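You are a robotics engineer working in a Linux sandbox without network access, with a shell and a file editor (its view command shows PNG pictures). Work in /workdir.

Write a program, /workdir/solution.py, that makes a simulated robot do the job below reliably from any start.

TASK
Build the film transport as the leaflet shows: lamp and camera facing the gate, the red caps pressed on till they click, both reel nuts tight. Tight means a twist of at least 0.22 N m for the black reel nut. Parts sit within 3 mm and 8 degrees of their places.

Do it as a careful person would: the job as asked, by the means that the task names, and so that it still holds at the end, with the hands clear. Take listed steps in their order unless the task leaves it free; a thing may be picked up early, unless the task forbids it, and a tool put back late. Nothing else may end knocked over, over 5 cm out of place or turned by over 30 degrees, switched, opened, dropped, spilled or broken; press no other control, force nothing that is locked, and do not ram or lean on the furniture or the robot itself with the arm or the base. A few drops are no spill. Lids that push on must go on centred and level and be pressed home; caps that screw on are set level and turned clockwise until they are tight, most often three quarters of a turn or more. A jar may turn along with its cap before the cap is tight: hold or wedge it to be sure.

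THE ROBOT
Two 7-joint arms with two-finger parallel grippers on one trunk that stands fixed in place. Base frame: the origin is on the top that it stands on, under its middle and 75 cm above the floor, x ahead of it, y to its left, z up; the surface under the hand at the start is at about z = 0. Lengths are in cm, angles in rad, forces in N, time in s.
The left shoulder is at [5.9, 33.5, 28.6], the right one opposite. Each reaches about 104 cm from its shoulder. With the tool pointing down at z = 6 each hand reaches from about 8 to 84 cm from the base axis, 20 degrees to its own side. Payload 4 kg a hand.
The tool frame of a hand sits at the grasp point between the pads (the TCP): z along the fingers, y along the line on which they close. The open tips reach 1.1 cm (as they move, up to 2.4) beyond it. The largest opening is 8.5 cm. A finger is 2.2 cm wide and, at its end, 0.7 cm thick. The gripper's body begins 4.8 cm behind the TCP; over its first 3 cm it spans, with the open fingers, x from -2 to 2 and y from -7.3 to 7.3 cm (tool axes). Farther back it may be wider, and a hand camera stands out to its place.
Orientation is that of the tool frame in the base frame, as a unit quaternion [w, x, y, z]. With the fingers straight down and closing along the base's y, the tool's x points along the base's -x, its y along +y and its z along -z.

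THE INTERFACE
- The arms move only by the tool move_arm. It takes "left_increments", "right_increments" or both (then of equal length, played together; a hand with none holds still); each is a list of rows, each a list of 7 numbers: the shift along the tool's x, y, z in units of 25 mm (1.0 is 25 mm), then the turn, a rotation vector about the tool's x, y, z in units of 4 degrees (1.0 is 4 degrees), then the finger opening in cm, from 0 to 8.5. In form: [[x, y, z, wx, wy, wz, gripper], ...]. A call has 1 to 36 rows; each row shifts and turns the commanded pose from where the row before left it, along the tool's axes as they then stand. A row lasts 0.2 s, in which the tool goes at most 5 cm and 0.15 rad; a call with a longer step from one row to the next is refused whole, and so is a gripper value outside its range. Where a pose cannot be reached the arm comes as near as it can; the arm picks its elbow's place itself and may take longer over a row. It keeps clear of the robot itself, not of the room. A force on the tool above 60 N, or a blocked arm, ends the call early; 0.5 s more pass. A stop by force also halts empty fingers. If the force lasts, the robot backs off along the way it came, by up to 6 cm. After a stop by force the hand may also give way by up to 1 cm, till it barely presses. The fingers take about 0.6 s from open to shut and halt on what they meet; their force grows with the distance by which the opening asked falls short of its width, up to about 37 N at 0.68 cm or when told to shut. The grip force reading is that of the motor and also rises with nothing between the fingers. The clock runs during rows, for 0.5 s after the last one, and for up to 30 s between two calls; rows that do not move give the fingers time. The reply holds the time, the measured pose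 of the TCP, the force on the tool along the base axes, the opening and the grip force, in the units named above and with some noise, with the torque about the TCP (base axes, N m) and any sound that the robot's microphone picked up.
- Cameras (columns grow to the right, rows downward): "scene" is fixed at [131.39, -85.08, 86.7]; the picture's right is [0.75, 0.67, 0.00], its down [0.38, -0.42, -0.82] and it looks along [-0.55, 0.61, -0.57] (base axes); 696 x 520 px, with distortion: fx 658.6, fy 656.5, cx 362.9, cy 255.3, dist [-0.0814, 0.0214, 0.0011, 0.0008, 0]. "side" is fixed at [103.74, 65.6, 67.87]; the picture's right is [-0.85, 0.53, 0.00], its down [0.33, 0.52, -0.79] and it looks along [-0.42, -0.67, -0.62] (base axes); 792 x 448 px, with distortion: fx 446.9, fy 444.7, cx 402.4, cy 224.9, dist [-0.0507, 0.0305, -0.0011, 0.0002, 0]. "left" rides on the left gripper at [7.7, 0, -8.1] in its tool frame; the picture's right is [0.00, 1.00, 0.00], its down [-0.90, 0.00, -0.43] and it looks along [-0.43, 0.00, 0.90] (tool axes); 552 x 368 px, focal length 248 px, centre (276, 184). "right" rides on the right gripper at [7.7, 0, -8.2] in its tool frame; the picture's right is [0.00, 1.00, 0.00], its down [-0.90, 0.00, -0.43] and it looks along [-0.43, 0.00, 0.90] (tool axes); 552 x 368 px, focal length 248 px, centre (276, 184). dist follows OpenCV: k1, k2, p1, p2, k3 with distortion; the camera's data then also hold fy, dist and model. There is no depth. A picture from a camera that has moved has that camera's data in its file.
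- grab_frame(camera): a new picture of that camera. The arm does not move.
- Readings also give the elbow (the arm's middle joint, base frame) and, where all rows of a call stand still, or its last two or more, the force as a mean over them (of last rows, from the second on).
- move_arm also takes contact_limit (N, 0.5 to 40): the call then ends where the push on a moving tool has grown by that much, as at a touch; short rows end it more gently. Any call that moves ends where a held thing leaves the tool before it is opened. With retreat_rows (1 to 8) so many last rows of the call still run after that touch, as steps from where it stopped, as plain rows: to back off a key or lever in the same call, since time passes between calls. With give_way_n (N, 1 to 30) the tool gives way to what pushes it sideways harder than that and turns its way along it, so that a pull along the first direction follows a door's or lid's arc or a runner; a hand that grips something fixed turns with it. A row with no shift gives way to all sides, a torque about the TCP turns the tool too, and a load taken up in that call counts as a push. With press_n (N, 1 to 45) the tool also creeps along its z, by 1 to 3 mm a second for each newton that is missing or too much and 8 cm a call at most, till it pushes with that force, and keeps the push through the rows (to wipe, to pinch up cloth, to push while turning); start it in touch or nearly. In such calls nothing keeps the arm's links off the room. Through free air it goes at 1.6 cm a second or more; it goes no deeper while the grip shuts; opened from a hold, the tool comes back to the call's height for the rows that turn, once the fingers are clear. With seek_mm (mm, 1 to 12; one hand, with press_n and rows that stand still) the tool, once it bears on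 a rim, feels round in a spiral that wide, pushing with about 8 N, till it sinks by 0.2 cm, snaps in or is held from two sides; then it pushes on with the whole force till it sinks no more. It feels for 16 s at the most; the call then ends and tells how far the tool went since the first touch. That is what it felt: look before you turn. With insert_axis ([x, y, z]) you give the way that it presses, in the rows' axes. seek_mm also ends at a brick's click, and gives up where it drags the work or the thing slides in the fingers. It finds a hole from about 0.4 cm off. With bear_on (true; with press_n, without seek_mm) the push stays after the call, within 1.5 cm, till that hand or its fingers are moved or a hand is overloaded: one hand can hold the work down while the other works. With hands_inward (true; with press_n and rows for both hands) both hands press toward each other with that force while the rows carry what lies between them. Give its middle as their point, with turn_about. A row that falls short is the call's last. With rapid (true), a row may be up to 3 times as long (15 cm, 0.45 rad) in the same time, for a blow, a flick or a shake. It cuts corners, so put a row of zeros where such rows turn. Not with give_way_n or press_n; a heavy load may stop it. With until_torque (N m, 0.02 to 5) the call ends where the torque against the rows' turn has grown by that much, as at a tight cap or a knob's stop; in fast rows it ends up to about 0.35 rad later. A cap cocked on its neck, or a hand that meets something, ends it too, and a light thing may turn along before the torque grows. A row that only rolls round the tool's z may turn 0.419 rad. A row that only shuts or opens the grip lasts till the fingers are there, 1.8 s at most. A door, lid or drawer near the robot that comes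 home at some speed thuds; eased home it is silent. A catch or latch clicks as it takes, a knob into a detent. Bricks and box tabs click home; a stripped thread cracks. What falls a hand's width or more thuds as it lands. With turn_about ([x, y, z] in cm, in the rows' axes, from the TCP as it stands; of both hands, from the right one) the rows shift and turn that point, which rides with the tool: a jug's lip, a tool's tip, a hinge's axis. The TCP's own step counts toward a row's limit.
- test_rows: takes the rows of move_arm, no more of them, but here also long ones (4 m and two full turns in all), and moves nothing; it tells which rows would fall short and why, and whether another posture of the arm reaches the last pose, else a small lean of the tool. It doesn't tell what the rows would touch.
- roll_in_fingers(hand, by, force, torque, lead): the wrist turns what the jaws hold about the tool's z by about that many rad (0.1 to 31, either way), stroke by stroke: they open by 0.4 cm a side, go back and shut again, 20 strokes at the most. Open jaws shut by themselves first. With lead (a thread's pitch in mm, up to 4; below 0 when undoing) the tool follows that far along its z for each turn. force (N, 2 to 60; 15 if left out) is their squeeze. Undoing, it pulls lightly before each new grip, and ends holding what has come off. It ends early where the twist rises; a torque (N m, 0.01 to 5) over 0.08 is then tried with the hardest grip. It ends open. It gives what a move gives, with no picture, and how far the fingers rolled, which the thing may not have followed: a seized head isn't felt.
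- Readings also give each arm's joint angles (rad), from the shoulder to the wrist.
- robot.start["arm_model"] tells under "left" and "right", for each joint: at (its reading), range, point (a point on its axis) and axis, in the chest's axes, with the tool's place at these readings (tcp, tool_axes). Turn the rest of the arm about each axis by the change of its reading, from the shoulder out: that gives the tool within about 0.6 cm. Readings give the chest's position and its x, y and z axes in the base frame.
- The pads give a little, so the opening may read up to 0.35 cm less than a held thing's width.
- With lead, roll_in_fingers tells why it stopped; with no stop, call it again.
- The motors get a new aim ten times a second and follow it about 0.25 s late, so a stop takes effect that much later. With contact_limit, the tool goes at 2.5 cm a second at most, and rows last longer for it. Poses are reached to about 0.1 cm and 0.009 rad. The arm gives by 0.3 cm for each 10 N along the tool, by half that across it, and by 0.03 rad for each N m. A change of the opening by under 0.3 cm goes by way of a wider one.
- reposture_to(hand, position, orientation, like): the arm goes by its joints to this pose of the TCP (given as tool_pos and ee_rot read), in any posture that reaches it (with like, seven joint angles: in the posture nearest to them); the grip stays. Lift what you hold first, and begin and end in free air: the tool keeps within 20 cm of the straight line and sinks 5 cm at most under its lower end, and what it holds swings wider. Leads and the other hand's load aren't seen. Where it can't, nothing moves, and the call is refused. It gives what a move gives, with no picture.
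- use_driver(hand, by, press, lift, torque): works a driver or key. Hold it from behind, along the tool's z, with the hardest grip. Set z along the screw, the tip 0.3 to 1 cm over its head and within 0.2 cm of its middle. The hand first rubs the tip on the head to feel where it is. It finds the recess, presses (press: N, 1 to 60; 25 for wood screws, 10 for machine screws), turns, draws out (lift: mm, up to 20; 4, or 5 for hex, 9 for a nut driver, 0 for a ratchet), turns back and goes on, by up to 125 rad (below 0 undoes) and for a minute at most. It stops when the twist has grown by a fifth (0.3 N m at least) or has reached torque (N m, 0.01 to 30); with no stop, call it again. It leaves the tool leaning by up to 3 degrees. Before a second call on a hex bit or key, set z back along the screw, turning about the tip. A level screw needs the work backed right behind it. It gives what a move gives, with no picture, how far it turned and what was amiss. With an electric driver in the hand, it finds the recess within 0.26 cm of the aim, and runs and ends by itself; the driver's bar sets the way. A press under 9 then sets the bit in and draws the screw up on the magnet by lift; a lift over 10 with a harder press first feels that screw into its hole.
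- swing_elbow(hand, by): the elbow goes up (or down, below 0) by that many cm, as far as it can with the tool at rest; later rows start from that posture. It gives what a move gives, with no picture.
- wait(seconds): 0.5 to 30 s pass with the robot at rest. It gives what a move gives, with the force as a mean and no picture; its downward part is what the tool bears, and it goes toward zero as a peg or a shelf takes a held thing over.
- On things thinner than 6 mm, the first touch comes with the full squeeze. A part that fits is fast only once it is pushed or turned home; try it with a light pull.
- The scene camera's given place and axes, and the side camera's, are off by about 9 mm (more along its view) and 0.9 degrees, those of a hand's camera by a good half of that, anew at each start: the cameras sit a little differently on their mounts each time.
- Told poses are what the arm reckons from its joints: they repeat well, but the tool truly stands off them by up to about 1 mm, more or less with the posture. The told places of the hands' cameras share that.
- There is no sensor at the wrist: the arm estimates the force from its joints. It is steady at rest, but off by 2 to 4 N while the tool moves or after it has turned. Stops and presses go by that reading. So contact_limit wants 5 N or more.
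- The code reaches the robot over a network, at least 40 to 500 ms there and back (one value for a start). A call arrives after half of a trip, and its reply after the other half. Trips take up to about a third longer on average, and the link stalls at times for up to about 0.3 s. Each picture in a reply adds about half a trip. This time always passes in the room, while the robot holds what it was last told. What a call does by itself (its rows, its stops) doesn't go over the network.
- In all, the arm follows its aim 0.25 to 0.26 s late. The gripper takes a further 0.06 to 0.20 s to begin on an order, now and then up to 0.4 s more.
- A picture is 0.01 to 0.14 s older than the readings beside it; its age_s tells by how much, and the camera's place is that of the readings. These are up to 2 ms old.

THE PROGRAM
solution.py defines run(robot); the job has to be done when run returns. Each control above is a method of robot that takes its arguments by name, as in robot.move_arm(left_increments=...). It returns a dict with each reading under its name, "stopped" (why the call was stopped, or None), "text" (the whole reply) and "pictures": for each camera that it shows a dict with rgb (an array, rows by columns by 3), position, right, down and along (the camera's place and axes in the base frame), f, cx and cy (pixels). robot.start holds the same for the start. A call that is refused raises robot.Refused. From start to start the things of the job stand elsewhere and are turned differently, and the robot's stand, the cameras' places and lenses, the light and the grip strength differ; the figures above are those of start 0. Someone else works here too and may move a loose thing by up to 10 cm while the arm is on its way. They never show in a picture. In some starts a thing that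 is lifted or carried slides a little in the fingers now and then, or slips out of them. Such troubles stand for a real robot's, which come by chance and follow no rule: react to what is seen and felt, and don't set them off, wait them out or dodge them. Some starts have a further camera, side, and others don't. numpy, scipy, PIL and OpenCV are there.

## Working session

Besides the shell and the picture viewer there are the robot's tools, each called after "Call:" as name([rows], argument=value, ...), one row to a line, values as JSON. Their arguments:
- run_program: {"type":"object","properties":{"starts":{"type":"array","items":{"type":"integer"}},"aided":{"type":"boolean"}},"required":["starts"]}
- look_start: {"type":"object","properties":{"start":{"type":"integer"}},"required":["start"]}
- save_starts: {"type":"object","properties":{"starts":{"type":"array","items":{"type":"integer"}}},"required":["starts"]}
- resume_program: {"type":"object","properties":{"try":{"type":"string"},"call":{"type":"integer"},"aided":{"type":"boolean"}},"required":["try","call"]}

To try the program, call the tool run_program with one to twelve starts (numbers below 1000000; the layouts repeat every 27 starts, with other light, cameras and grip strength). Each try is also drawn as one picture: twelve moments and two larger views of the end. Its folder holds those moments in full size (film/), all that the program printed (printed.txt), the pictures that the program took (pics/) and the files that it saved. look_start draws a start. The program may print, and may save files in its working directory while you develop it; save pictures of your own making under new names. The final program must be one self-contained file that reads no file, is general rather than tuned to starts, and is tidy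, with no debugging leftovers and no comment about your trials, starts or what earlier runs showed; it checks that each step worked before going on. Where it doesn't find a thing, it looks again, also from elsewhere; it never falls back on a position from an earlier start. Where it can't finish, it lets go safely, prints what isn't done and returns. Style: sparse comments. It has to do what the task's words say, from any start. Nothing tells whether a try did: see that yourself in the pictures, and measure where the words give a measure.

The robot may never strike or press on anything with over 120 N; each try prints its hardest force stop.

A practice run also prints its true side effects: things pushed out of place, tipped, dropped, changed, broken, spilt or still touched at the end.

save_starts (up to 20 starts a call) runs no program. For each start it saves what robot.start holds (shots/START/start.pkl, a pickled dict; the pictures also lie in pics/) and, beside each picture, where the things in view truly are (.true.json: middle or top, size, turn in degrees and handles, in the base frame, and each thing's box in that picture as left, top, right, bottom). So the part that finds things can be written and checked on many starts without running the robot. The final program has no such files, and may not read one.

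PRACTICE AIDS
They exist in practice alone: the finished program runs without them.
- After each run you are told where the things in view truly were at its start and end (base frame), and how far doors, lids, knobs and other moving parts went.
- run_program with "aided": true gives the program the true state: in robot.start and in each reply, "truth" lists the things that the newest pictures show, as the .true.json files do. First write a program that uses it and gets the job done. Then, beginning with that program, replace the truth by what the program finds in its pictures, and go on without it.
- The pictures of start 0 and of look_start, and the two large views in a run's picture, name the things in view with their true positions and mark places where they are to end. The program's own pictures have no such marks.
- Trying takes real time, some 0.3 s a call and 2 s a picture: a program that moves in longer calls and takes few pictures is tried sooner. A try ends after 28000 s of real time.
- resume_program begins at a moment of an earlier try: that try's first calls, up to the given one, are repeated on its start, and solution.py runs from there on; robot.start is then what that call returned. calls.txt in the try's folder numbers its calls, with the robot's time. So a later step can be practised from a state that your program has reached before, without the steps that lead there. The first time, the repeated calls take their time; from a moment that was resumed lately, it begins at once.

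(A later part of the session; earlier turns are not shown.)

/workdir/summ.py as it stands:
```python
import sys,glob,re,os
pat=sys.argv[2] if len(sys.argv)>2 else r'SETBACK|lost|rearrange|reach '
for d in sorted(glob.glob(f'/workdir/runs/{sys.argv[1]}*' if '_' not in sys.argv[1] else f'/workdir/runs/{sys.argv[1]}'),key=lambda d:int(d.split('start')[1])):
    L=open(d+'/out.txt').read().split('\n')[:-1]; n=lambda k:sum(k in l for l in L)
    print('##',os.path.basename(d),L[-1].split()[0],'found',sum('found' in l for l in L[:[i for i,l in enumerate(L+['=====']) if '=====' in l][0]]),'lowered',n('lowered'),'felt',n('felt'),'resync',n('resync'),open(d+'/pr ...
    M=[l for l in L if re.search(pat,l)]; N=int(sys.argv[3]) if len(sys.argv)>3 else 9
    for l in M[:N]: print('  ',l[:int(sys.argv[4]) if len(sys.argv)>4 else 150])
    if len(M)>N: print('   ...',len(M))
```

Call:
run_program(starts=[216,217,218,219,221,222,224,225,226,230,231,241], aided=false)

```text
start 216: the program ran to its end; ended at 1372 s after 579 calls; force stops 0; side effects: none; picture: runs/015_start216/film.png
truly, at the start (base frame, cm): reel platter middle [46.5, -29.8, 2.0], turned 90.0 degrees; yellow film core middle [68.8, 37.2, 0.8], turned -64.0 degrees; brass spacer middle [57.2, 30.9, 1.6], turned 66.0 degrees; white guide roller middle [70.9, -35.5, 2.1], turned -110.0 degrees; reel platter middle [46.5, 23.8, 2.0], turned 90.0 degrees; blue film core middle [60.1, -28.5, 1.9], turned 100.0 degrees; brass spacer middle [50.7, 32.1, 0.5], turned 2.0 degrees; white guide roller middle [44.5, 32.2, 1.5], turned -69.0 degrees; green cleaning roller middle [37.5, 27.9, 2.1], turned -43.0 degrees; film sprocket middle [51.0, -38.2, 1.6], turned 168.0 degrees; film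 gate middle [61.5, -20.9, 3.4], turned -3.0 degrees; pressure plate middle [55.9, 18.8, 1.6], turned 146.0 degrees; lamp house middle [71.9, -27.8, 3.4], turned 10.0 degrees; scanner camera middle [69.5, 29.1, 3.5], turned -1.0 degrees; black reel nut middle [59.8, -41.1, 0.7], turned -82.0 degrees; black reel nut middle [71.8, 22.4, 1.8], turned -85.0 degrees
truly, at the end (base frame, cm): reel platter middle [52.7, -12.8, 5.9], turned 105.0 degrees; yellow film core middle [52.7, -12.8, 6.1], turned -110.0 degrees; brass spacer middle [63.6, -15.6, 4.6], turned 22.0 degrees; white guide roller middle [63.6, -15.6, 6.1], turned -110.0 degrees; reel platter middle [52.8, 6.8, 5.9], turned 61.0 degrees; blue film core middle [52.9, 6.8, 6.1], turned 151.0 degrees; brass spacer middle [63.6, 9.6, 4.6], turned 76.0 degrees; white guide roller middle [63.6, 9.6, 6.1], turned -176.0 degrees; green cleaning roller middle [61.2, -10.0, 6.1], turned -73.0 degrees; film sprocket middle [61.2, 4.0, 6.1], turned -102.0 degrees; film gate middle [59.8, -3.0, 5.4], turned -91.0 degrees; pressure plate middle [59.9, -2.9, 7.2], turned 89.0 degrees; lamp house middle [64.1, -3.0, 5.4], turned 90.0 degrees; scanner camera middle [52.4, -2.9, 5.5], turned 90.0 degrees; black reel nut middle [52.7, -12.8, 7.6], turned -60.0 degrees; black reel nut middle [52.7, 6.8, 7.6], turned -97.0 degrees

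start 217: the program ran to its end; ended at 3309 s after 2005 calls; force stops 0; side effects: none; picture: runs/015_start217/film.png
truly, at the start (base frame, cm): reel platter middle [38.6, -32.7, 2.0], turned -107.0 degrees; yellow film core middle [65.7, 36.1, 0.8], turned 9.0 degrees; brass spacer middle [69.7, -25.7, 1.6], turned -112.0 degrees; white guide roller middle [64.2, -42.5, 1.0], turned 106.0 degrees; reel platter middle [40.5, 32.1, 1.8], turned 5.0 degrees; blue film core middle [51.4, -37.5, 1.7], turned 83.0 degrees; brass spacer middle [41.5, 16.8, 1.6], turned -30.0 degrees; white guide roller middle [71.7, 25.9, 1.5], turned -79.0 degrees; green cleaning roller middle [65.2, 10.1, 2.1], turned -76.0 degrees; film sprocket middle [71.5, -37.2, 1.6], turned 5.0 degrees; film gate middle [65.9, -1.1, 3.4], turned -142.0 degrees; pressure plate middle [69.4, 13.2, 1.5], turned -93.0 degrees; lamp house middle [68.6, -30.5, 3.4], turned 14.0 degrees; scanner camera middle [57.1, 34.2, 2.4], turned -27.0 degrees; black reel nut middle [51.0, -24.0, 1.8], turned 90.0 degrees; black reel nut middle [49.2, 34.7, 0.7], turned 136.0 degrees
truly, at the end (base frame, cm): reel platter middle [47.7, -12.8, 5.9], turned -63.0 degrees; yellow film core middle [47.7, -12.8, 6.1], turned -36.0 degrees; brass spacer middle [58.7, -15.6, 4.6], turned -97.0 degrees; white guide roller middle [58.7, -15.6, 6.1], turned 106.0 degrees; reel platter middle [47.8, 6.8, 5.9], turned -47.0 degrees; blue film core middle [47.8, 6.7, 6.1], turned -150.0 degrees; brass spacer middle [58.6, 9.6, 4.6], turned 25.0 degrees; white guide roller middle [58.7, 9.6, 6.1], turned -135.0 degrees; green cleaning roller middle [56.2, -10.0, 6.1], turned -106.0 degrees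; film sprocket middle [56.3, 4.0, 6.1], turned -29.0 degrees; film gate middle [54.8, -3.0, 5.4], turned -91.0 degrees; pressure plate middle [54.8, -2.9, 7.2], turned 89.0 degrees; lamp house middle [59.1, -3.0, 5.4], turned 90.0 degrees; scanner camera middle [47.4, -3.0, 5.5], turned 90.0 degrees; black reel nut middle [47.7, -12.8, 7.6], turned 84.0 degrees; black reel nut middle [47.7, 6.8, 7.6], turned 40.0 degrees

start 218: the program ran to its end; ended at 1326 s after 442 calls; force stops 0; side effects: none; picture: runs/015_start218/film.png
truly, at the start (base frame, cm): reel platter middle [46.5, -24.8, 2.0], turned 90.0 degrees; yellow film core middle [58.1, 31.3, 1.9], turned 67.0 degrees; brass spacer middle [46.2, 23.0, 1.6], turned -132.0 degrees; white guide roller middle [66.0, -33.4, 1.0], turned -82.0 degrees; reel platter middle [41.5, 33.6, 2.0], turned -136.0 degrees; blue film core middle [36.9, -26.7, 1.9], turned 32.0 degrees; brass spacer middle [76.5, -2.3, 0.5], turned -147.0 degrees; white guide roller middle [62.1, 40.9, 1.0], turned -176.0 degrees; green cleaning roller middle [56.8, 22.2, 2.1], turned -143.0 degrees; film sprocket middle [70.7, -5.6, 2.1], turned 80.0 degrees; film gate middle [74.7, -22.4, 3.4], turned -166.0 degrees; pressure plate middle [63.2, 24.6, 1.6], turned 167.0 degrees; lamp house middle [55.2, -34.3, 2.3], turned 10.0 degrees; scanner camera middle [72.6, 35.3, 3.5], turned -107.0 degrees; black reel nut middle [71.5, -37.7, 0.7], turned -68.0 degrees; black reel nut middle [55.7, 40.8, 0.7], turned 83.0 degrees
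truly, at the end (base frame, cm): reel platter middle [52.7, -7.8, 5.9], turned 120.0 degrees; yellow film core middle [52.8, -7.9, 6.1], turned 22.0 degrees; brass spacer middle [63.6, 14.5, 4.6], turned -163.0 degrees; white guide roller middle [63.6, -10.6, 6.1], turned -173.0 degrees; reel platter middle [52.7, 11.8, 5.9], turned -166.0 degrees; blue film core middle [52.7, 11.8, 6.1], turned 152.0 degrees; brass spacer middle [63.6, -10.7, 4.6], turned -154.0 degrees; white guide roller middle [63.6, 14.6, 6.1], turned 154.0 degrees; green cleaning roller middle [61.2, -5.0, 6.1], turned -158.0 degrees; film sprocket middle [61.2, 9.0, 6.1], turned 124.0 degrees; film gate middle [59.7, 2.0, 5.4], turned -90.0 degrees; pressure plate middle [59.7, 2.0, 7.2], turned 90.0 degrees; lamp house middle [64.1, 1.9, 5.4], turned 90.0 degrees; scanner camera middle [52.3, 2.0, 5.5], turned 90.0 degrees; black reel nut middle [52.7, -7.8, 7.6], turned -60.0 degrees; black reel nut middle [52.7, 11.8, 7.6], turned 17.0 degrees

start 219: the program ran to its end; ended at 1610 s after 570 calls; force stops 0; side effects: none; picture: runs/015_start219/film.png
truly, at the start (base frame, cm): reel platter middle [35.1, -34.2, 2.0], turned -111.0 degrees; yellow film core middle [56.5, 31.7, 1.7], turned -105.0 degrees; brass spacer middle [41.5, 15.0, 1.6], turned -74.0 degrees; white guide roller middle [46.8, -39.5, 1.2], turned -1.0 degrees; reel platter middle [41.5, 23.8, 2.0], turned 90.0 degrees; blue film core middle [55.9, -42.8, 0.8], turned 124.0 degrees; brass spacer middle [69.1, 3.1, 1.6], turned 54.0 degrees; white guide roller middle [38.4, 32.8, 1.0], turned 81.0 degrees; green cleaning roller middle [46.4, 34.9, 1.0], turned 91.0 degrees; film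 sprocket middle [49.1, -33.1, 2.1], turned -80.0 degrees; film gate middle [55.6, -23.4, 3.4], turned 7.0 degrees; pressure plate middle [63.0, 15.7, 1.6], turned 102.0 degrees; lamp house middle [45.2, -25.5, 3.4], turned -89.0 degrees; scanner camera middle [70.4, 35.6, 2.4], turned 167.0 degrees; black reel nut middle [66.2, -39.9, 0.7], turned -160.0 degrees; black reel nut middle [59.4, 23.1, 1.8], turned -78.0 degrees
truly, at the end (base frame, cm): reel platter middle [47.7, -12.8, 5.9], turned -50.0 degrees; yellow film core middle [47.7, -12.8, 6.1], turned 131.0 degrees; brass spacer middle [58.6, 9.6, 4.6], turned -99.0 degrees; white guide roller middle [58.6, -15.6, 6.1], turned 176.0 degrees; reel platter middle [47.8, 6.8, 5.9], turned 60.0 degrees; blue film core middle [47.8, 6.8, 6.1], turned -177.0 degrees; brass spacer middle [58.6, -15.6, 4.6], turned 39.0 degrees; white guide roller middle [58.6, 9.6, 6.1], turned 142.0 degrees; green cleaning roller middle [56.2, -10.0, 6.1], turned 53.0 degrees; film sprocket middle [56.2, 4.0, 6.1], turned -49.0 degrees; film gate middle [54.8, -3.0, 5.4], turned -90.0 degrees; pressure plate middle [54.8, -2.9, 7.2], turned 89.0 degrees; lamp house middle [59.1, -3.0, 5.4], turned 90.0 degrees; scanner camera middle [47.4, -3.0, 5.5], turned 89.0 degrees; black reel nut middle [47.7, -12.8, 7.6], turned -73.0 degrees; black reel nut middle [47.7, 6.8, 7.6], turned -112.0 degrees

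start 221: the program ran to its end; ended at 1318 s after 542 calls; force stops 0; side effects: none; picture: runs/015_start221/film.png
truly, at the start (base frame, cm): reel platter middle [41.5, -34.8, 2.0], turned 90.0 degrees; yellow film core middle [52.0, 31.1, 0.8], turned 53.0 degrees; brass spacer middle [55.5, -28.8, 1.6], turned 81.0 degrees; white guide roller middle [32.5, -36.5, 2.1], turned -22.0 degrees; reel platter middle [35.3, 26.3, 2.0], turned -135.0 degrees; blue film core middle [64.4, -39.0, 1.9], turned 160.0 degrees; brass spacer middle [61.1, 24.9, 1.6], turned -94.0 degrees; white guide roller middle [43.1, 12.0, 2.1], turned 134.0 degrees; green cleaning roller middle [63.3, 29.9, 1.0], turned -147.0 degrees; film sprocket middle [70.3, -18.5, 2.1], turned -1.0 degrees; film gate middle [69.6, -29.3, 3.4], turned -147.0 degrees; pressure plate middle [70.8, 27.7, 2.1], turned 81.0 degrees; lamp house middle [43.4, -45.7, 1.6], turned 147.0 degrees; scanner camera middle [54.0, 21.9, 3.5], turned -22.0 degrees; black reel nut middle [56.4, -43.9, 0.7], turned 170.0 degrees; black reel nut middle [53.4, 10.7, 1.8], turned 8.0 degrees
truly, at the end (base frame, cm): reel platter middle [47.7, -17.8, 5.9], turned 105.0 degrees; yellow film core middle [47.7, -17.9, 6.1], turned 7.0 degrees; brass spacer middle [58.6, -20.6, 4.6], turned 82.0 degrees; white guide roller middle [58.6, -20.6, 6.1], turned 68.0 degrees; reel platter middle [47.7, 1.8, 5.9], turned 175.0 degrees; blue film core middle [47.7, 1.8, 6.1], turned -155.0 degrees; brass spacer middle [58.6, 4.6, 4.6], turned -98.0 degrees; white guide roller middle [58.6, 4.6, 6.1], turned 116.0 degrees; green cleaning roller middle [56.2, -15.0, 6.1], turned 168.0 degrees;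 film sprocket middle [56.2, -1.1, 6.1], turned -35.0 degrees; film gate middle [54.7, -8.0, 5.4], turned -90.0 degrees; pressure plate middle [54.7, -8.0, 7.2], turned 90.0 degrees; lamp house middle [59.1, -8.0, 5.4], turned 89.0 degrees; scanner camera middle [47.3, -8.0, 5.5], turned 90.0 degrees; black reel nut middle [47.7, -17.8, 7.6], turned -75.0 degrees; black reel nut middle [47.7, 1.8, 7.6], turned 33.0 degrees

start 222: the program ran to its end; ended at 1330 s after 493 calls; force stops 0; side effects: none; picture: runs/015_start222/film.png
truly, at the start (base frame, cm): reel platter middle [46.5, -29.8, 2.0], turned 90.0 degrees; yellow film core middle [50.1, 22.0, 1.9], turned 155.0 degrees; brass spacer middle [53.1, -21.5, 1.6], turned 56.0 degrees; white guide roller middle [37.7, -32.9, 2.1], turned 144.0 degrees; reel platter middle [36.9, 25.7, 2.0], turned 134.0 degrees; blue film core middle [65.2, -30.2, 1.9], turned -69.0 degrees; brass spacer middle [67.2, 22.3, 1.6], turned -69.0 degrees; white guide roller middle [73.7, 21.0, 2.1], turned -93.0 degrees; green cleaning roller middle [47.3, 33.7, 1.0], turned 39.0 degrees; film sprocket middle [47.4, -38.7, 1.0], turned -41.0 degrees; film gate middle [73.0, -17.6, 3.4], turned -87.0 degrees; pressure plate middle [61.8, 19.2, 1.6], turned 94.0 degrees; lamp house middle [58.2, -22.5, 3.4], turned 150.0 degrees; scanner camera middle [73.4, 34.8, 2.0], turned 164.0 degrees; black reel nut middle [55.6, -38.8, 0.7], turned 18.0 degrees; black reel nut middle [66.5, 17.0, 1.8], turned 170.0 degrees
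truly, at the end (base frame, cm): reel platter middle [52.7, -12.8, 5.9], turned 123.0 degrees; yellow film core middle [52.6, -12.8, 6.1], turned 123.0 degrees; brass spacer middle [63.6, -15.6, 4.6], turned 111.0 degrees; white guide roller middle [63.6, -15.6, 6.1], turned 99.0 degrees; reel platter middle [52.7, 6.8, 5.9], turned 28.0 degrees; blue film core middle [52.7, 6.8, 6.1], turned -24.0 degrees; brass spacer middle [63.7, 9.6, 4.6], turned -38.0 degrees; white guide roller middle [63.6, 9.6, 6.1], turned -123.0 degrees; green cleaning roller middle [61.2, -10.0, 6.1], turned -81.0 degrees; film sprocket middle [61.2, 4.0, 6.1], turned 74.0 degrees; film gate middle [59.8, -3.1, 5.4], turned -90.0 degrees; pressure plate middle [59.8, -3.1, 7.2], turned 90.0 degrees; lamp house middle [64.1, -3.0, 5.4], turned 90.0 degrees; scanner camera middle [52.4, -3.1, 5.5], turned 90.0 degrees; black reel nut middle [52.7, -12.8, 7.6], turned 111.0 degrees; black reel nut middle [52.7, 6.8, 7.6], turned 88.0 degrees

start 224: the program ran to its end; ended at 1457 s after 566 calls; force stops 0; side effects: none; picture: runs/015_start224/film.png
truly, at the start (base frame, cm): reel platter middle [44.6, -34.1, 1.7], turned 65.0 degrees; yellow film core middle [60.1, 32.8, 1.9], turned 91.0 degrees; brass spacer middle [69.6, 18.6, 1.6], turned -155.0 degrees; white guide roller middle [65.7, -34.9, 1.0], turned 118.0 degrees; reel platter middle [41.6, 36.2, 2.0], turned 11.0 degrees; blue film core middle [58.5, -23.8, 1.9], turned -101.0 degrees; brass spacer middle [66.5, 34.9, 1.6], turned -145.0 degrees; white guide roller middle [71.9, 38.1, 1.0], turned -32.0 degrees; green cleaning roller middle [56.0, 21.0, 2.1], turned -152.0 degrees; film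 sprocket middle [72.6, -1.8, 2.1], turned -155.0 degrees; film gate middle [55.1, -34.7, 2.8], turned 57.0 degrees; pressure plate middle [50.3, 36.6, 1.1], turned 131.0 degrees; lamp house middle [74.7, -10.5, 3.4], turned -111.0 degrees; scanner camera middle [72.2, 31.1, 3.5], turned 179.0 degrees; black reel nut middle [65.6, -24.9, 1.8], turned 151.0 degrees; black reel nut middle [50.3, 27.1, 1.8], turned 19.0 degrees
truly, at the end (base frame, cm): reel platter middle [52.7, -7.8, 5.9], turned 121.0 degrees; yellow film core middle [52.8, -7.8, 6.1], turned 45.0 degrees; brass spacer middle [63.6, -10.6, 4.6], turned 129.0 degrees; white guide roller middle [63.6, -10.6, 6.1], turned 179.0 degrees; reel platter middle [52.7, 11.8, 5.9], turned -54.0 degrees; blue film core middle [52.8, 11.8, 6.1], turned -64.0 degrees; brass spacer middle [63.6, 14.6, 4.6], turned -173.0 degrees; white guide roller middle [63.6, 14.6, 6.1], turned -56.0 degrees; green cleaning roller middle [61.2, -5.0, 6.1], turned -137.0 degrees; film sprocket middle [61.2, 9.0, 6.1], turned -97.0 degrees; film gate middle [59.9, 2.0, 5.4], turned 90.0 degrees; pressure plate middle [59.9, 2.0, 7.2], turned 90.0 degrees; lamp house middle [64.1, 2.0, 5.4], turned 90.0 degrees; scanner camera middle [52.3, 2.0, 5.5], turned 91.0 degrees; black reel nut middle [52.7, -7.8, 7.6], turned 145.0 degrees; black reel nut middle [52.7, 11.8, 7.6], turned 6.0 degrees

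start 225: the program ran to its end; ended at 1531 s after 601 calls; force stops 0; side effects: none; picture: runs/015_start225/film.png
truly, at the start (base frame, cm): reel platter middle [38.1, -33.3, 2.0], turned -15.0 degrees; yellow film core middle [48.0, 15.8, 1.9], turned -1.0 degrees; brass spacer middle [53.9, 37.9, 0.5], turned -6.0 degrees; white guide roller middle [51.4, -22.5, 2.1], turned 12.0 degrees; reel platter middle [46.1, 26.8, 2.0], turned -124.0 degrees; blue film core middle [55.1, -39.8, 0.8], turned 39.0 degrees; brass spacer middle [76.7, 20.3, 0.5], turned 91.0 degrees; white guide roller middle [60.1, 21.5, 2.1], turned 60.0 degrees; green cleaning roller middle [76.0, 33.6, 1.0], turned 131.0 degrees; film sprocket middle [59.0, -25.6, 2.1], turned 111.0 degrees; film gate middle [73.5, -1.6, 3.4], turned -64.0 degrees; pressure plate middle [62.0, 16.2, 1.6], turned -65.0 degrees; lamp house middle [68.7, -42.4, 2.3], turned 35.0 degrees; scanner camera middle [71.3, 26.6, 3.5], turned 98.0 degrees; black reel nut middle [65.3, -31.6, 1.8], turned -27.0 degrees; black reel nut middle [67.5, 19.7, 1.8], turned -111.0 degrees
truly, at the end (base frame, cm): reel platter middle [52.7, -12.9, 5.9], turned -30.0 degrees; yellow film core middle [52.7, -12.9, 6.1], turned 60.0 degrees; brass spacer middle [63.6, 9.6, 4.6], turned -22.0 degrees; white guide roller middle [63.6, -15.6, 6.1], turned -3.0 degrees; reel platter middle [52.7, 6.8, 5.9], turned -138.0 degrees; blue film core middle [52.7, 6.7, 6.1], turned 158.0 degrees; brass spacer middle [63.6, -15.6, 4.6], turned 46.0 degrees; white guide roller middle [63.6, 9.6, 6.1], turned 60.0 degrees; green cleaning roller middle [61.2, -10.1, 6.1], turned 56.0 degrees; film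 sprocket middle [61.2, 4.0, 6.1], turned 126.0 degrees; film gate middle [59.8, -3.1, 5.4], turned -90.0 degrees; pressure plate middle [59.7, -3.1, 7.2], turned 90.0 degrees; lamp house middle [64.1, -3.1, 5.4], turned 90.0 degrees; scanner camera middle [52.4, -3.0, 5.5], turned 90.0 degrees; black reel nut middle [52.7, -12.8, 7.6], turned -23.0 degrees; black reel nut middle [52.7, 6.8, 7.6], turned -146.0 degrees

start 226: the program ran to its end; ended at 1386 s after 504 calls; force stops 0; side effects: none; picture: runs/015_start226/film.png
truly, at the start (base frame, cm): reel platter middle [39.4, -36.8, 2.0], turned -80.0 degrees; yellow film core middle [57.1, 19.1, 1.9], turned 87.0 degrees; brass spacer middle [75.0, -14.0, 1.6], turned 84.0 degrees; white guide roller middle [60.8, -39.6, 1.2], turned -13.0 degrees; reel platter middle [40.4, 29.5, 2.0], turned 175.0 degrees; blue film core middle [49.9, -40.6, 0.8], turned -151.0 degrees; brass spacer middle [75.1, -24.0, 1.6], turned 71.0 degrees; white guide roller middle [54.7, 32.5, 1.6], turned -41.0 degrees; green cleaning roller middle [71.2, 11.1, 2.1], turned -155.0 degrees; film sprocket middle [47.2, -27.7, 2.1], turned -82.0 degrees; film gate middle [65.1, -29.8, 3.4], turned -1.0 degrees; pressure plate middle [71.4, 2.8, 1.6], turned -62.0 degrees; lamp house middle [53.7, -24.0, 3.4], turned -172.0 degrees; scanner camera middle [75.0, 26.7, 3.5], turned -17.0 degrees; black reel nut middle [56.2, -33.9, 1.8], turned 172.0 degrees; black reel nut middle [62.9, 33.3, 0.7], turned -52.0 degrees
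truly, at the end (base frame, cm): reel platter middle [52.7, -12.7, 5.9], turned -51.0 degrees; yellow film core middle [52.7, -12.7, 6.1], turned 57.0 degrees; brass spacer middle [63.6, 9.6, 4.6], turned 114.0 degrees; white guide roller middle [63.6, -15.6, 6.1], turned -172.0 degrees; reel platter middle [52.7, 6.8, 5.9], turned 145.0 degrees; blue film core middle [52.8, 6.8, 6.1], turned -47.0 degrees; brass spacer middle [63.6, -15.6, 4.6], turned 71.0 degrees; white guide roller middle [63.6, 9.6, 6.1], turned -96.0 degrees; green cleaning roller middle [61.2, -10.0, 6.1], turned -155.0 degrees; film sprocket middle [61.3, 4.0, 6.1], turned -52.0 degrees; film gate middle [59.8, -2.9, 5.4], turned -90.0 degrees; pressure plate middle [59.8, -2.9, 7.2], turned 90.0 degrees; lamp house middle [64.1, -3.0, 5.4], turned 90.0 degrees; scanner camera middle [52.4, -2.9, 5.5], turned 90.0 degrees; black reel nut middle [52.7, -12.8, 7.6], turned 178.0 degrees; black reel nut middle [52.7, 6.8, 7.6], turned -13.0 degrees

start 230: the program ran to its end; ended at 1167 s after 454 calls; force stops 0; side effects: none; picture: runs/015_start230/film.png
truly, at the start (base frame, cm): reel platter middle [41.5, -34.8, 2.0], turned 90.0 degrees; yellow film core middle [60.6, 15.0, 1.9], turned 2.0 degrees; brass spacer middle [60.7, -26.0, 1.6], turned -72.0 degrees; white guide roller middle [51.6, -29.5, 2.1], turned -156.0 degrees; reel platter middle [41.5, 18.8, 2.0], turned 90.0 degrees; blue film core middle [59.3, -31.9, 1.9], turned -160.0 degrees; brass spacer middle [67.5, -25.7, 1.6], turned 106.0 degrees; white guide roller middle [39.9, 27.4, 1.0], turned -129.0 degrees; green cleaning roller middle [54.6, 30.2, 1.0], turned -115.0 degrees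; film sprocket middle [49.4, -45.9, 1.0], turned 78.0 degrees; film gate middle [33.0, -36.8, 3.4], turned 94.0 degrees; pressure plate middle [69.1, 30.6, 2.1], turned -78.0 degrees; lamp house middle [67.3, -32.6, 3.4], turned 179.0 degrees; scanner camera middle [62.1, 22.0, 3.5], turned -110.0 degrees; black reel nut middle [62.9, -44.3, 0.7], turned -60.0 degrees; black reel nut middle [63.5, 30.9, 0.7], turned -169.0 degrees
truly, at the end (base frame, cm): reel platter middle [47.7, -17.8, 5.9], turned 105.0 degrees; yellow film core middle [47.7, -17.7, 6.1], turned -29.0 degrees; brass spacer middle [58.6, -20.6, 4.6], turned -116.0 degrees; white guide roller middle [58.6, -20.6, 6.1], turned -141.0 degrees; reel platter middle [47.7, 1.8, 5.9], turned 43.0 degrees; blue film core middle [47.6, 1.9, 6.1], turned -118.0 degrees; brass spacer middle [58.6, 4.6, 4.6], turned 139.0 degrees; white guide roller middle [58.6, 4.6, 6.1], turned -53.0 degrees; green cleaning roller middle [56.2, -15.0, 6.1], turned -161.0 degrees; film sprocket middle [56.2, -1.0, 6.1], turned 123.0 degrees; film gate middle [54.8, -7.9, 5.4], turned -90.0 degrees; pressure plate middle [54.8, -7.9, 7.2], turned -90.0 degrees; lamp house middle [59.1, -8.0, 5.4], turned 90.0 degrees; scanner camera middle [47.3, -8.0, 5.5], turned 90.0 degrees; black reel nut middle [47.7, -17.8, 7.6], turned 9.0 degrees; black reel nut middle [47.7, 1.8, 7.6], turned 142.0 degrees

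start 231: the program ran to its end; ended at 1343 s after 469 calls; force stops 0; side effects: none; picture: runs/015_start231/film.png
truly, at the start (base frame, cm): reel platter middle [46.5, -19.8, 2.0], turned 90.0 degrees; yellow film core middle [73.6, 18.0, 1.9], turned 52.0 degrees; brass spacer middle [49.4, 26.3, 1.6], turned 143.0 degrees; white guide roller middle [69.2, -20.9, 2.1], turned 173.0 degrees; reel platter middle [46.5, 33.8, 2.0], turned 90.0 degrees; blue film core middle [57.1, -18.6, 1.9], turned 158.0 degrees; brass spacer middle [76.6, 0.6, 0.5], turned -50.0 degrees; white guide roller middle [41.8, 42.5, 1.0], turned -94.0 degrees; green cleaning roller middle [64.4, 31.3, 2.1], turned 110.0 degrees; film sprocket middle [72.6, -11.7, 2.1], turned -56.0 degrees; film gate middle [63.7, -28.9, 2.9], turned -111.0 degrees; pressure plate middle [64.1, 42.4, 2.1], turned 158.0 degrees; lamp house middle [71.1, -29.3, 1.6], turned 178.0 degrees; scanner camera middle [71.8, 41.5, 3.5], turned -12.0 degrees; black reel nut middle [48.9, -30.6, 0.7], turned 141.0 degrees; black reel nut middle [56.2, 44.7, 0.7], turned 137.0 degrees
truly, at the end (base frame, cm): reel platter middle [52.7, -2.8, 5.9], turned 120.0 degrees; yellow film core middle [52.6, -2.7, 6.1], turned 38.0 degrees; brass spacer middle [63.6, 19.6, 4.6], turned 142.0 degrees; white guide roller middle [63.6, -5.6, 6.1], turned -157.0 degrees; reel platter middle [52.7, 16.8, 5.9], turned 76.0 degrees; blue film core middle [52.8, 16.8, 6.1], turned -179.0 degrees; brass spacer middle [63.6, -5.6, 4.6], turned -67.0 degrees; white guide roller middle [63.6, 19.6, 6.1], turned 161.0 degrees; green cleaning roller middle [61.2, 0.0, 6.1], turned 80.0 degrees;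 film sprocket middle [61.2, 14.0, 6.1], turned -27.0 degrees; film gate middle [59.8, 7.0, 5.4], turned -90.0 degrees; pressure plate middle [59.8, 6.9, 7.2], turned 90.0 degrees; lamp house middle [64.2, 7.0, 5.4], turned 90.0 degrees; scanner camera middle [52.3, 7.0, 5.5], turned 90.0 degrees; black reel nut middle [52.7, -2.8, 7.6], turned 142.0 degrees; black reel nut middle [52.7, 16.8, 7.6], turned 55.0 degrees

start 241: the program ran to its end; ended at 1352 s after 537 calls; force stops 0; side effects: none; picture: runs/015_start241/film.png
truly, at the start (base frame, cm): reel platter middle [57.1, -30.1, 2.0], turned -11.0 degrees; yellow film core middle [54.9, 19.2, 1.9], turned 142.0 degrees; brass spacer middle [74.9, -5.4, 1.6], turned -154.0 degrees; white guide roller middle [76.7, -30.3, 1.5], turned 143.0 degrees; reel platter middle [43.6, 22.1, 2.0], turned -147.0 degrees; blue film core middle [63.3, -46.8, 0.8], turned -165.0 degrees; brass spacer middle [76.8, -1.0, 0.7], turned 86.0 degrees; white guide roller middle [64.5, 28.9, 1.2], turned 3.0 degrees; green cleaning roller middle [58.7, 29.9, 1.0], turned -117.0 degrees; film sprocket middle [67.1, -31.9, 2.1], turned -180.0 degrees; film gate middle [60.8, -40.9, 3.4], turned -7.0 degrees; pressure plate middle [73.4, 29.1, 2.1], turned -47.0 degrees; lamp house middle [71.4, -37.5, 3.4], turned 90.0 degrees; scanner camera middle [70.9, 18.7, 3.5], turned 133.0 degrees; black reel nut middle [75.2, -45.9, 0.7], turned -168.0 degrees; black reel nut middle [57.0, 11.7, 1.8], turned 170.0 degrees
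truly, at the end (base frame, cm): reel platter middle [52.7, -17.8, 5.9], turned 3.0 degrees; yellow film core middle [52.8, -17.8, 6.1], turned 112.0 degrees; brass spacer middle [63.6, -20.6, 4.6], turned -158.0 degrees; white guide roller middle [63.6, -20.6, 6.1], turned -152.0 degrees; reel platter middle [52.7, 1.8, 5.9], turned 168.0 degrees; blue film core middle [52.7, 1.9, 6.1], turned -120.0 degrees; brass spacer middle [63.7, 4.6, 4.6], turned -7.0 degrees; white guide roller middle [63.6, 4.6, 6.1], turned 43.0 degrees; green cleaning roller middle [61.2, -15.0, 6.1], turned -162.0 degrees; film sprocket middle [61.2, -1.0, 6.1], turned -150.0 degrees; film gate middle [59.8, -8.0, 5.4], turned 90.0 degrees; pressure plate middle [59.8, -7.9, 7.2], turned -90.0 degrees; lamp house middle [64.1, -8.0, 5.4], turned 90.0 degrees; scanner camera middle [52.4, -8.0, 5.5], turned 90.0 degrees; black reel nut middle [52.7, -17.8, 7.6], turned -161.0 degrees; black reel nut middle [52.7, 1.8, 7.6], turned -166.0 degrees
```

```bash
cd /workdir; python3 summ.py 015 'SETBACK|pressed home' 7 130; for d in runs/015_*; do echo -n "$(grep -c 'pressed.*True' $d/out.txt)/$(grep -c 'rose to' $d/out.txt) "; done; grep "=====" runs/015_start217/out.txt | cut -c1-70 | tr '\n' ';'
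```

```text
## 015_start216 [1369|46m|p110] found 21 lowered 20 felt 4 resync 16 
   [222|9m|p34] SETBACK the left arm stopped: stopped in row 5 (left hand): the held thing left the tool; the commanded pose is now t
   [492|18m|p67] SETBACK the right arm stopped: out of reach
   [506|18m|p67] SETBACK the right arm stopped: out of reach
   [520|18m|p67] SETBACK the right arm stopped: out of reach
   [532|19m|p67] SETBACK the right arm stopped: out of reach
   [546|19m|p67] SETBACK the right arm stopped: out of reach
   [558|19m|p67] SETBACK the right arm stopped: out of reach
   ... 14
## 015_start217 [3306|88m|p796] found 20 lowered 20 felt 5 resync 51 
   [174|6m|p31] SETBACK the fingers did not get the pressure plate
   [357|13m|p49] SETBACK the fingers did not get the brass spacer
   [640|21m|p115] SETBACK no sprocket is to be seen
   [782|26m|p163] SETBACK no sprocket is to be seen
   [921|30m|p211] SETBACK no sprocket is to be seen
   [1062|34m|p259] SETBACK no sprocket is to be seen
   [1206|37m|p307] SETBACK no sprocket is to be seen
   ... 16
## 015_start218 [1322|45m|p97] found 21 lowered 20 felt 3 resync 4 
## 015_start219 [1606|51m|p130] found 21 lowered 20 felt 4 resync 9 
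   [860|28m|p95] pressed home True [ 0.06 -0.05 -0.06]
   [923|30m|p99] SETBACK the red cap slipped out
## 015_start221 [1316|46m|p119] found 21 lowered 20 felt 5 resync 11 
   [184|8m|p31] SETBACK the left arm stopped: stopped in row 2 (left hand): the held thing left the tool; the commanded pose is now t
   [412|15m|p56] SETBACK the right arm stopped: stopped in row 1 (right hand): the held thing left the tool; the commanded pose is no
   [1080|38m|p111] SETBACK the right arm stopped: stopped in row 6 (right hand): the held thing left the tool; the commanded pose is 
## 015_start222 [1329|44m|p110] found 21 lowered 20 felt 3 resync 5 
   [381|12m|p51] SETBACK the right arm stopped: stopped in row 1 (right hand): the held thing left the tool; the commanded pose is no
   [642|21m|p79] pressed home True [-0. 0.01 -0.16]
## 015_start224 [1454|48m|p129] found 21 lowered 20 felt 3 resync 6 
   [475|16m|p59] SETBACK the left arm stopped: stopped in row 12 (left hand): the held thing left the tool; the commanded pose is now
   [562|19m|p69] SETBACK the right arm stopped: stopped in row 5 (right hand): the held thing left the tool; the commanded pose is no
   [594|20m|p73] SETBACK the right arm stopped: stopped in row 1 (right hand): the held thing left the tool; the commanded pose is no
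   [994|33m|p116] SETBACK the left arm stopped: stopped in row 1 (left hand): the held thing left the tool; the commanded pose is now
## 015_start225 [1528|48m|p139] found 21 lowered 20 felt 2 resync 10 
   [557|17m|p69] pressed home True [ 0.02 -0.02 -0.11]
   [597|19m|p73] pressed home True [ 0.04 0.03 -0.05]
   [645|21m|p77] SETBACK the fingers met something over the red cap
   [675|21m|p81] SETBACK the fingers met something over the red cap
   [704|22m|p85] SETBACK the fingers met something over the red cap
   [733|23m|p89] SETBACK the fingers met something over the red cap
   [763|24m|p93] SETBACK the fingers met something over the red cap
   ... 10
## 015_start226 [1382|46m|p113] found 20 lowered 20 felt 3 resync 8 
## 015_start230 [1164|43m|p103] found 21 lowered 20 felt 5 resync 4 
## 015_start231 [1339|46m|p103] found 21 lowered 20 felt 4 resync 6 
   [659|23m|p75] pressed home True [ 0.03 0.03 -0.03]
## 015_start241 [1349|48m|p117] found 21 lowered 20 felt 6 resync 12 
4/2 4/2 4/2 4/2 4/2 3/2 4/2 4/2 4/2 4/2 3/2 4/2 [85|3m|p24] ===== film gate;[138|5m|p27] ===== pressure plate;[178|6m|p31] ===== pressure plate;[219|8m|p36] ===== pressure plate;[280|10m|p42] ===== camera;[309|11m|p45] ===== lamp house;[339|12m|p48] ===== brass spacer on the left corner pin;[360|13m|p49] ===== brass spacer on the left corner pin;[401|14m|p55] ===== brass spacer on the right corner pin;[430|14m|p58] ===== white roller on the left corner pin;[480|16m|p64] ===== white roller on the right corner pin;[507|17m|p67] ===== sprocket on the left inner pin;[644|21m|p115] ===== sprocket on the left inner pin;[785|26m|p163] ===== sprocket on the left inner pin;[924|30m|p211] ===== sprocket on the left inner pin;[1065|34m|p259] ===== sprocket on the left inner pin;[1209|37m|p307] ===== sprocket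 on the left inner pin;[1350|41m|p355] ===== sprocket on the left inner pin;[1490|44m|p403] ===== sprocket on the left inner pin;[1631|47m|p451] ===== sprocket on the left inner pin;[1769|50m|p499] ===== sprocket on the left inner pin;[1912|53m|p547] ===== sprocket on the left inner pin;[2051|55m|p595] ===== sprocket on the left inner pin;[2198|58m|p643] ===== sprocket on the left inner pin;[2340|61m|p691] ===== sprocket on the left inner pin;[2481|64m|p739] ===== sprocket on the left inner pin;[2555|65m|p753] ===== green roller on the right inner pin;[2583|66m|p756] ===== red cap on the left inner pin;[2612|67m|p759] ===== red cap on the right inner pin;[2644|67m|p762] ===== red cap on the left corner pin;[2676|68m|p765] ===== red cap on the right corner pin;[2707|70m|p768] ===== reel platter on the left spindle;[2749|71m|p774] ===== reel platter on the right spindle;[2774|71m|p777] ===== blue core on the left spindle;[2830|73m|p783] ===== yellow core on the right spindle;[2860|73m|p786] ===== reel nut on the left spindle;[3088|81m|p791] ===== reel nut on the right spindle;
```

```bash
cd /workdir && for s in 222 231; do grep "pressed\|== red" runs/015_start$s/out.txt | cut -c1-90; done; echo; grep -n "" runs/015_start216/all.txt | awk -F: '/SETBACK the right arm stopped: out of reach/{print $1; exit}' | { read n; sed -n "$((n-16)),$((n+14))p" runs/015_start216/all.txt | grep -v " follow " | cut -c1-250; }
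```

```text
[576|18m|p72] ===== red cap on the left inner pin
[598|19m|p74] pressed [0.02 0.02 0.12] False
[598|19m|p74] pressed [0.02 0.02 0.12] False
[603|19m|p75] ===== red cap on the right inner pin
[629|20m|p77] pressed [ 0.02 -0.01 0.16] False
[629|20m|p77] pressed [ 0.02 -0.01 0.16] False
[642|21m|p79] pressed home True [-0. 0.01 -0.16]
[646|21m|p79] ===== red cap on the left corner pin
[677|22m|p81] pressed [-0.02 0.07 0.03] True
[682|22m|p82] ===== red cap on the right corner pin
[714|23m|p84] pressed [0.02 0.04 0.01] True
[590|20m|p68] ===== red cap on the left inner pin
[613|21m|p70] pressed [ 0.04 -0.02 0.09] False
[613|21m|p70] pressed [ 0.04 -0.02 0.09] False
[618|21m|p71] ===== red cap on the right inner pin
[644|22m|p73] pressed [0.04 0.08 0.12] False
[644|22m|p73] pressed [0.04 0.08 0.12] False
[659|23m|p75] pressed home True [ 0.03 0.03 -0.03]
[664|23m|p75] ===== red cap on the left corner pin
[696|24m|p77] pressed [ 0.05 -0.04 -0.06] True
[701|24m|p78] ===== red cap on the right corner pin
[733|26m|p80] pressed [ 0.03 0.03 -0.06] True

[472|17m|p66] lowered 2.73 [-0.01 -0.01] [0.01 0.01]
[477|17m|p66] move_arm r {'right_increments': 4, 'press_n': 10, 'seek_mm': 4} [60.46 3.56 7.76] F [1.3 0.5 2. ] w 2.83 J [ 0.7 0.8 0.1 1.6 -0. 0.3 -0.1] the right tool went since the first touch: [-0.33, -0.07, -2.88] stopped in row 4 (right hand): i
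[477|17m|p66] felt [-0.22 -0.01 -0.16]
[478|17m|p66] move_arm r {'right_increments': 1} [60.45 3.56 7.74] F [ 0.2 -0.2 1.7] w 4.83 J [ 0.7 0.8 0.1 1.6 -0. 0.3 -0.1] 
[479|17m|p66] move_arm r {'right_increments': 3} [60.49 3.51 13.03] F [ 2.5 -0.2 -0.4] w 4.83 J [ 0.7 0.7 0.1 1.6 -0. 0.4 -0.1] 
[482|17m|p66] move_arm r {'right_increments': 3} [60.51 3.51 13.03] F [ 0.9 -0.8 0.4] w 8.53 J [ 0.7 0.7 0.1 1.6 -0. 0.4 -0.1] 
[482|17m|p67] deck [0.06 0.01 0.22] 283 0.7
[482|17m|p67] fitted? 0.66 0.22 0.98
[482|17m|p67] ===== green roller on the right inner pin
[482|17m|p67] plan
[486|17m|p67] move_arm r {'right_increments': 15} [ 46.95 -40.99 28. ] F [2.7 0.2 0.5] w 8.53 J [-0. 0.3 0.2 1.6 -0.1 1.3 0.3] 
[486|17m|p67] reach left [37.09 28.04 3.91] [ 0.11 -0.07 -0.99] every row is in reach
[486|17m|p67] reach left [ 61.03 -10.05 7.91] [ 0.09 -0.09 -0.99] every row is in reach
[486|18m|p67] reach right [37.18 27.71 3.91] [ 0.07 0.11 -0.99] every row is in reach
[486|18m|p67] reach right [ 61.03 -10.39 7.91] [ 0.09 0.09 -0.99] every row is in reach
[492|18m|p67] move_arm r {'right_increments': 28} [55.84 23.92 13.62] F [ 1.7 -2. 1.6] w 8.53 J [ 0.8 1.3 -0. 0. -0. 1.6 0.1] right hand out of reach, approached as far as the arm can: row 21 (row 21: joint 4 at its end (1 is at the shoulder); short 
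[492|18m|p67] SETBACK the right arm stopped: out of reach
[494|18m|p67] move_arm r {'right_increments': 3} [55.84 23.92 13.61] F [ 1.4 -1.8 0.3] w 8.53 J [ 0.8 1.3 -0. 0. -0. 1.6 0.1] 
[494|18m|p67] ===== green roller on the right inner pin
[494|18m|p67] plan
[499|18m|p67] move_arm r {'right_increments': 19} [ 47.26 -41.13 27.78] F [ 3. -2. 1.9] w 8.53 J [-0. 0.3 0.3 1.6 -0.1 1.3 0.3] 
[499|18m|p67] resync [ 0.26 -0.13 -0.22 0.01 0.01 0.01]
[500|18m|p67] move_arm r {'right_increments': 4} [ 47.06 -40.98 28.04] F [ 3. -0.3 0.4] w 8.53 J [ 0. 0.3 0.3 1.6 -0.1 1.2 0.3] 
[500|18m|p67] reach left [37.13 28.09 3.91] [ 0.09 -0.09 -0.99] every row is in reach
[500|18m|p67] reach left [ 60.99 -10.1 7.91] [ 0.11 -0.07 -0.99] every row is in reach
[500|18m|p67] reach right [37.18 27.71 3.91] [ 0.07 0.11 -0.99] every row is in reach
[500|18m|p67] reach right [ 61.03 -10.39 7.91] [ 0.09 0.09 -0.99] every row is in reach
[506|18m|p67] move_arm r {'right_increments': 28} [56.04 23.78 13.54] F [ 1.3 -1.5 0.2] w 8.53 J [ 0.8 1.3 0. 0. -0.1 1.6 0.1] right hand out of reach, approached as far as the arm can: row 21 (row 21: joint 4 at its end (1 is at the shoulder); short
[506|18m|p67] SETBACK the right arm stopped: out of reach
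[507|18m|p67] move_arm r {'right_increments': 3} [56.04 23.76 13.54] F [ 0.8 -3.1 0.5] w 8.53 J [ 0.8 1.3 0. 0. -0.1 1.6 0.1] 
[507|18m|p67] ===== green roller on the right inner pin
```

```bash
cd /workdir && for s in 222 231 216 219; do grep "heard" runs/015_start$s/all.txt | sed 's/J \[[^]]*\]//' | cut -c1-140 | head -3; done; echo; sed -n '/\[597/,/\[960/p' runs/015_start225/out.txt | grep "pick\|found\|ends\|rearr\|nudge\|gripped" | cut -c1-150 | head -36; grep -B4 -m1 "SETBACK the fingers met" runs/015_start225/all.txt | cut -c1-260
```

```text
[600|19m|p74] move_arm l {'left_increments': 1} [60.48 4.14 10.42] F [-0.8 -0.4 0.2] w 3.84  heard: snap
[642|21m|p79] move_arm r {'right_increments': 4, 'press_n': 30} [ 61.14 -10.04 10.8 ] F [-10.8 -4.5 28.9] w 0.0  heard: snap
[677|22m|p81] move_arm l {'left_increments': 4, 'press_n': 18, 'seek_mm': 4} [63.04 9.91 10.35] F [ 1. 0. -1.2] w 1.8  the left tool went si
[614|21m|p70] move_arm l {'left_increments': 1} [61.33 14.06 10.08] F [ 0. 1.6 -0.4] w 3.81  heard: snap
[659|23m|p75] move_arm r {'right_increments': 4, 'press_n': 30} [61.25 -0.05 10.93] F [-7.8 -4.2 26.4] w 0.0  heard: snap
[696|24m|p77] move_arm l {'left_increments': 4, 'press_n': 18, 'seek_mm': 4} [63.85 19.66 9.99] F [ 0.3 -0.3 -0.2] w 1.76  the left tool wen
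[675|23m|p74] move_arm l {'left_increments': 4, 'press_n': 30} [61.09 4.22 10.81] F [-10.4 5.8 27.9] w 0.0  heard: snap
[714|25m|p78] move_arm r {'right_increments': 4, 'press_n': 30} [ 61.24 -10.11 10.86] F [-7.4 -3.3 27.5] w 0.0  heard: snap
[742|26m|p80] move_arm l {'left_increments': 4, 'press_n': 18, 'seek_mm': 4} [62.83 9.97 10.31] F [ 1.2 -0.9 1.3] w 1.76  the left tool went
[813|26m|p90] move_arm l {'left_increments': 8, 'contact_limit': 7} [56.27 4.02 10. ] F [ 2.3 -0.3 -1.8] w 1.8  heard: snap stopped in row 8
[860|28m|p95] move_arm r {'right_increments': 4, 'press_n': 30} [ 56.23 -10.03 10.9 ] F [-10.3 -4.2 28.8] w 0.0  heard: snap
[897|30m|p97] move_arm l {'left_increments': 4, 'press_n': 28, 'seek_mm': 4} [58.52 9.75 9.68] F [-1.9 -0.8 1.2] w 1.77  the left tool went 

[601|19m|p73] ends 1.0 1.0
[606|19m|p74] pick right red cap [ 67.38 -20.61 1.8 ] cost 3.3 lean [15. 15.] err 0
[613|19m|p74] gripped 1.76 1.8
[634|20m|p76] ends 0.93 1.0
[639|21m|p77] pick right red cap [ 76.62 -21.17 0.7 ] cost 3.1 lean [15. 15.] err 0
[662|21m|p80] found red cap [ 76.68 -21.2 0.7 ] 0 0.96
[662|21m|p80] ends 0.99 0.99
[668|21m|p81] pick right red cap [ 76.59 -21.19 0.7 ] cost 3.6 lean [15. 15.] err 0
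[691|22m|p84] found red cap [ 76.67 -21.19 0.7 ] 0 0.96
[691|22m|p84] ends 0.99 1.0
[697|22m|p85] pick right red cap [ 76.59 -21.18 0.7 ] cost 3.5 lean [15. 15.] err 0
[720|23m|p88] found red cap [ 76.68 -21.23 0.7 ] 0 0.97
[720|23m|p88] ends 0.99 0.99
[726|23m|p89] pick right red cap [ 76.62 -21.2 0.7 ] cost 3.7 lean [15. 15.] err 0
[749|23m|p92] found red cap [ 76.65 -21.19 0.7 ] 0 0.94
[749|23m|p92] ends 0.99 0.99
[756|24m|p93] pick right red cap [ 76.64 -21.23 0.7 ] cost 3.7 lean [15. 15.] err 0
[779|24m|p96] found red cap [ 76.69 -21.23 0.7 ] 0 0.94
[779|24m|p96] ends 0.99 0.99
[785|24m|p97] pick right red cap [ 76.6 -21.23 0.7 ] cost 3.9 lean [15. 15.] err 0
[808|25m|p100] found red cap [ 76.67 -21.23 0.7 ] 0 0.92
[808|25m|p100] ends 0.99 1.0
[815|25m|p101] pick right red cap [ 76.64 -21.19 0.7 ] cost 5.9 lean [15. 15.] err 0
[838|26m|p104] found red cap [ 76.68 -21.2 0.7 ] 0 0.95
[838|26m|p104] ends 0.99 0.99
[844|26m|p105] pick right red cap [ 76.63 -21.23 0.7 ] cost 3.7 lean [15. 15.] err 0
[867|27m|p108] found red cap [ 76.68 -21.21 0.7 ] 0 0.96
[867|27m|p108] ends 0.99 0.99
[872|27m|p109] pick right red cap [ 76.63 -21.16 0.7 ] cost 7.3 lean [7.5 7.5] err 0
[880|27m|p109] gripped 1.81 1.8
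[928|29m|p114] found reel platter [46.17 26.79 2.05] 0 0.73
[934|29m|p115] pick left reel platter [46.14 26.86 2.05] cost 0.8 lean [0. 0.] err 0
[942|29m|p115] gripped 2.39 2.44
[964|30m|p118] pick right reel platter [ 38.04 -33.37 2.05] cost 0.9 lean [0. 0.] err 0
[972|30m|p118] gripped 2.44 2.44
[1001|31m|p123] found blue core [ 55.04 -39.88 0.8 ] 0 0.97
[639|21m|p77] follow red cap [-0.07 0.13 -0. ] 0.78 0.91
[639|21m|p77] pick right red cap [ 76.62 -21.17 0.7 ] cost 3.1 lean [15. 15.] err 0
[641|21m|p77] move_arm r {'right_increments': 1} [ 75.95 -21.16 12.36] F [-1.5 0.1 -0.9] w 3.84 J [ 0.2 0.9 0.1 1. -0. 0.9 -0.2] 
[645|21m|p77] move_arm r {'right_increments': 19, 'contact_limit': 7} [ 75.86 -21.12 3.58] F [-0.7 -0.8 0.7] w 3.89 J [ 0.2 1. 0.1 1.1 -0. 0.8 -0.2] stopped in row 19 (right hand): the force on the tool changed by as much as was asked; the commanded pose now l
[645|21m|p77] SETBACK the fingers met something over the red cap
```

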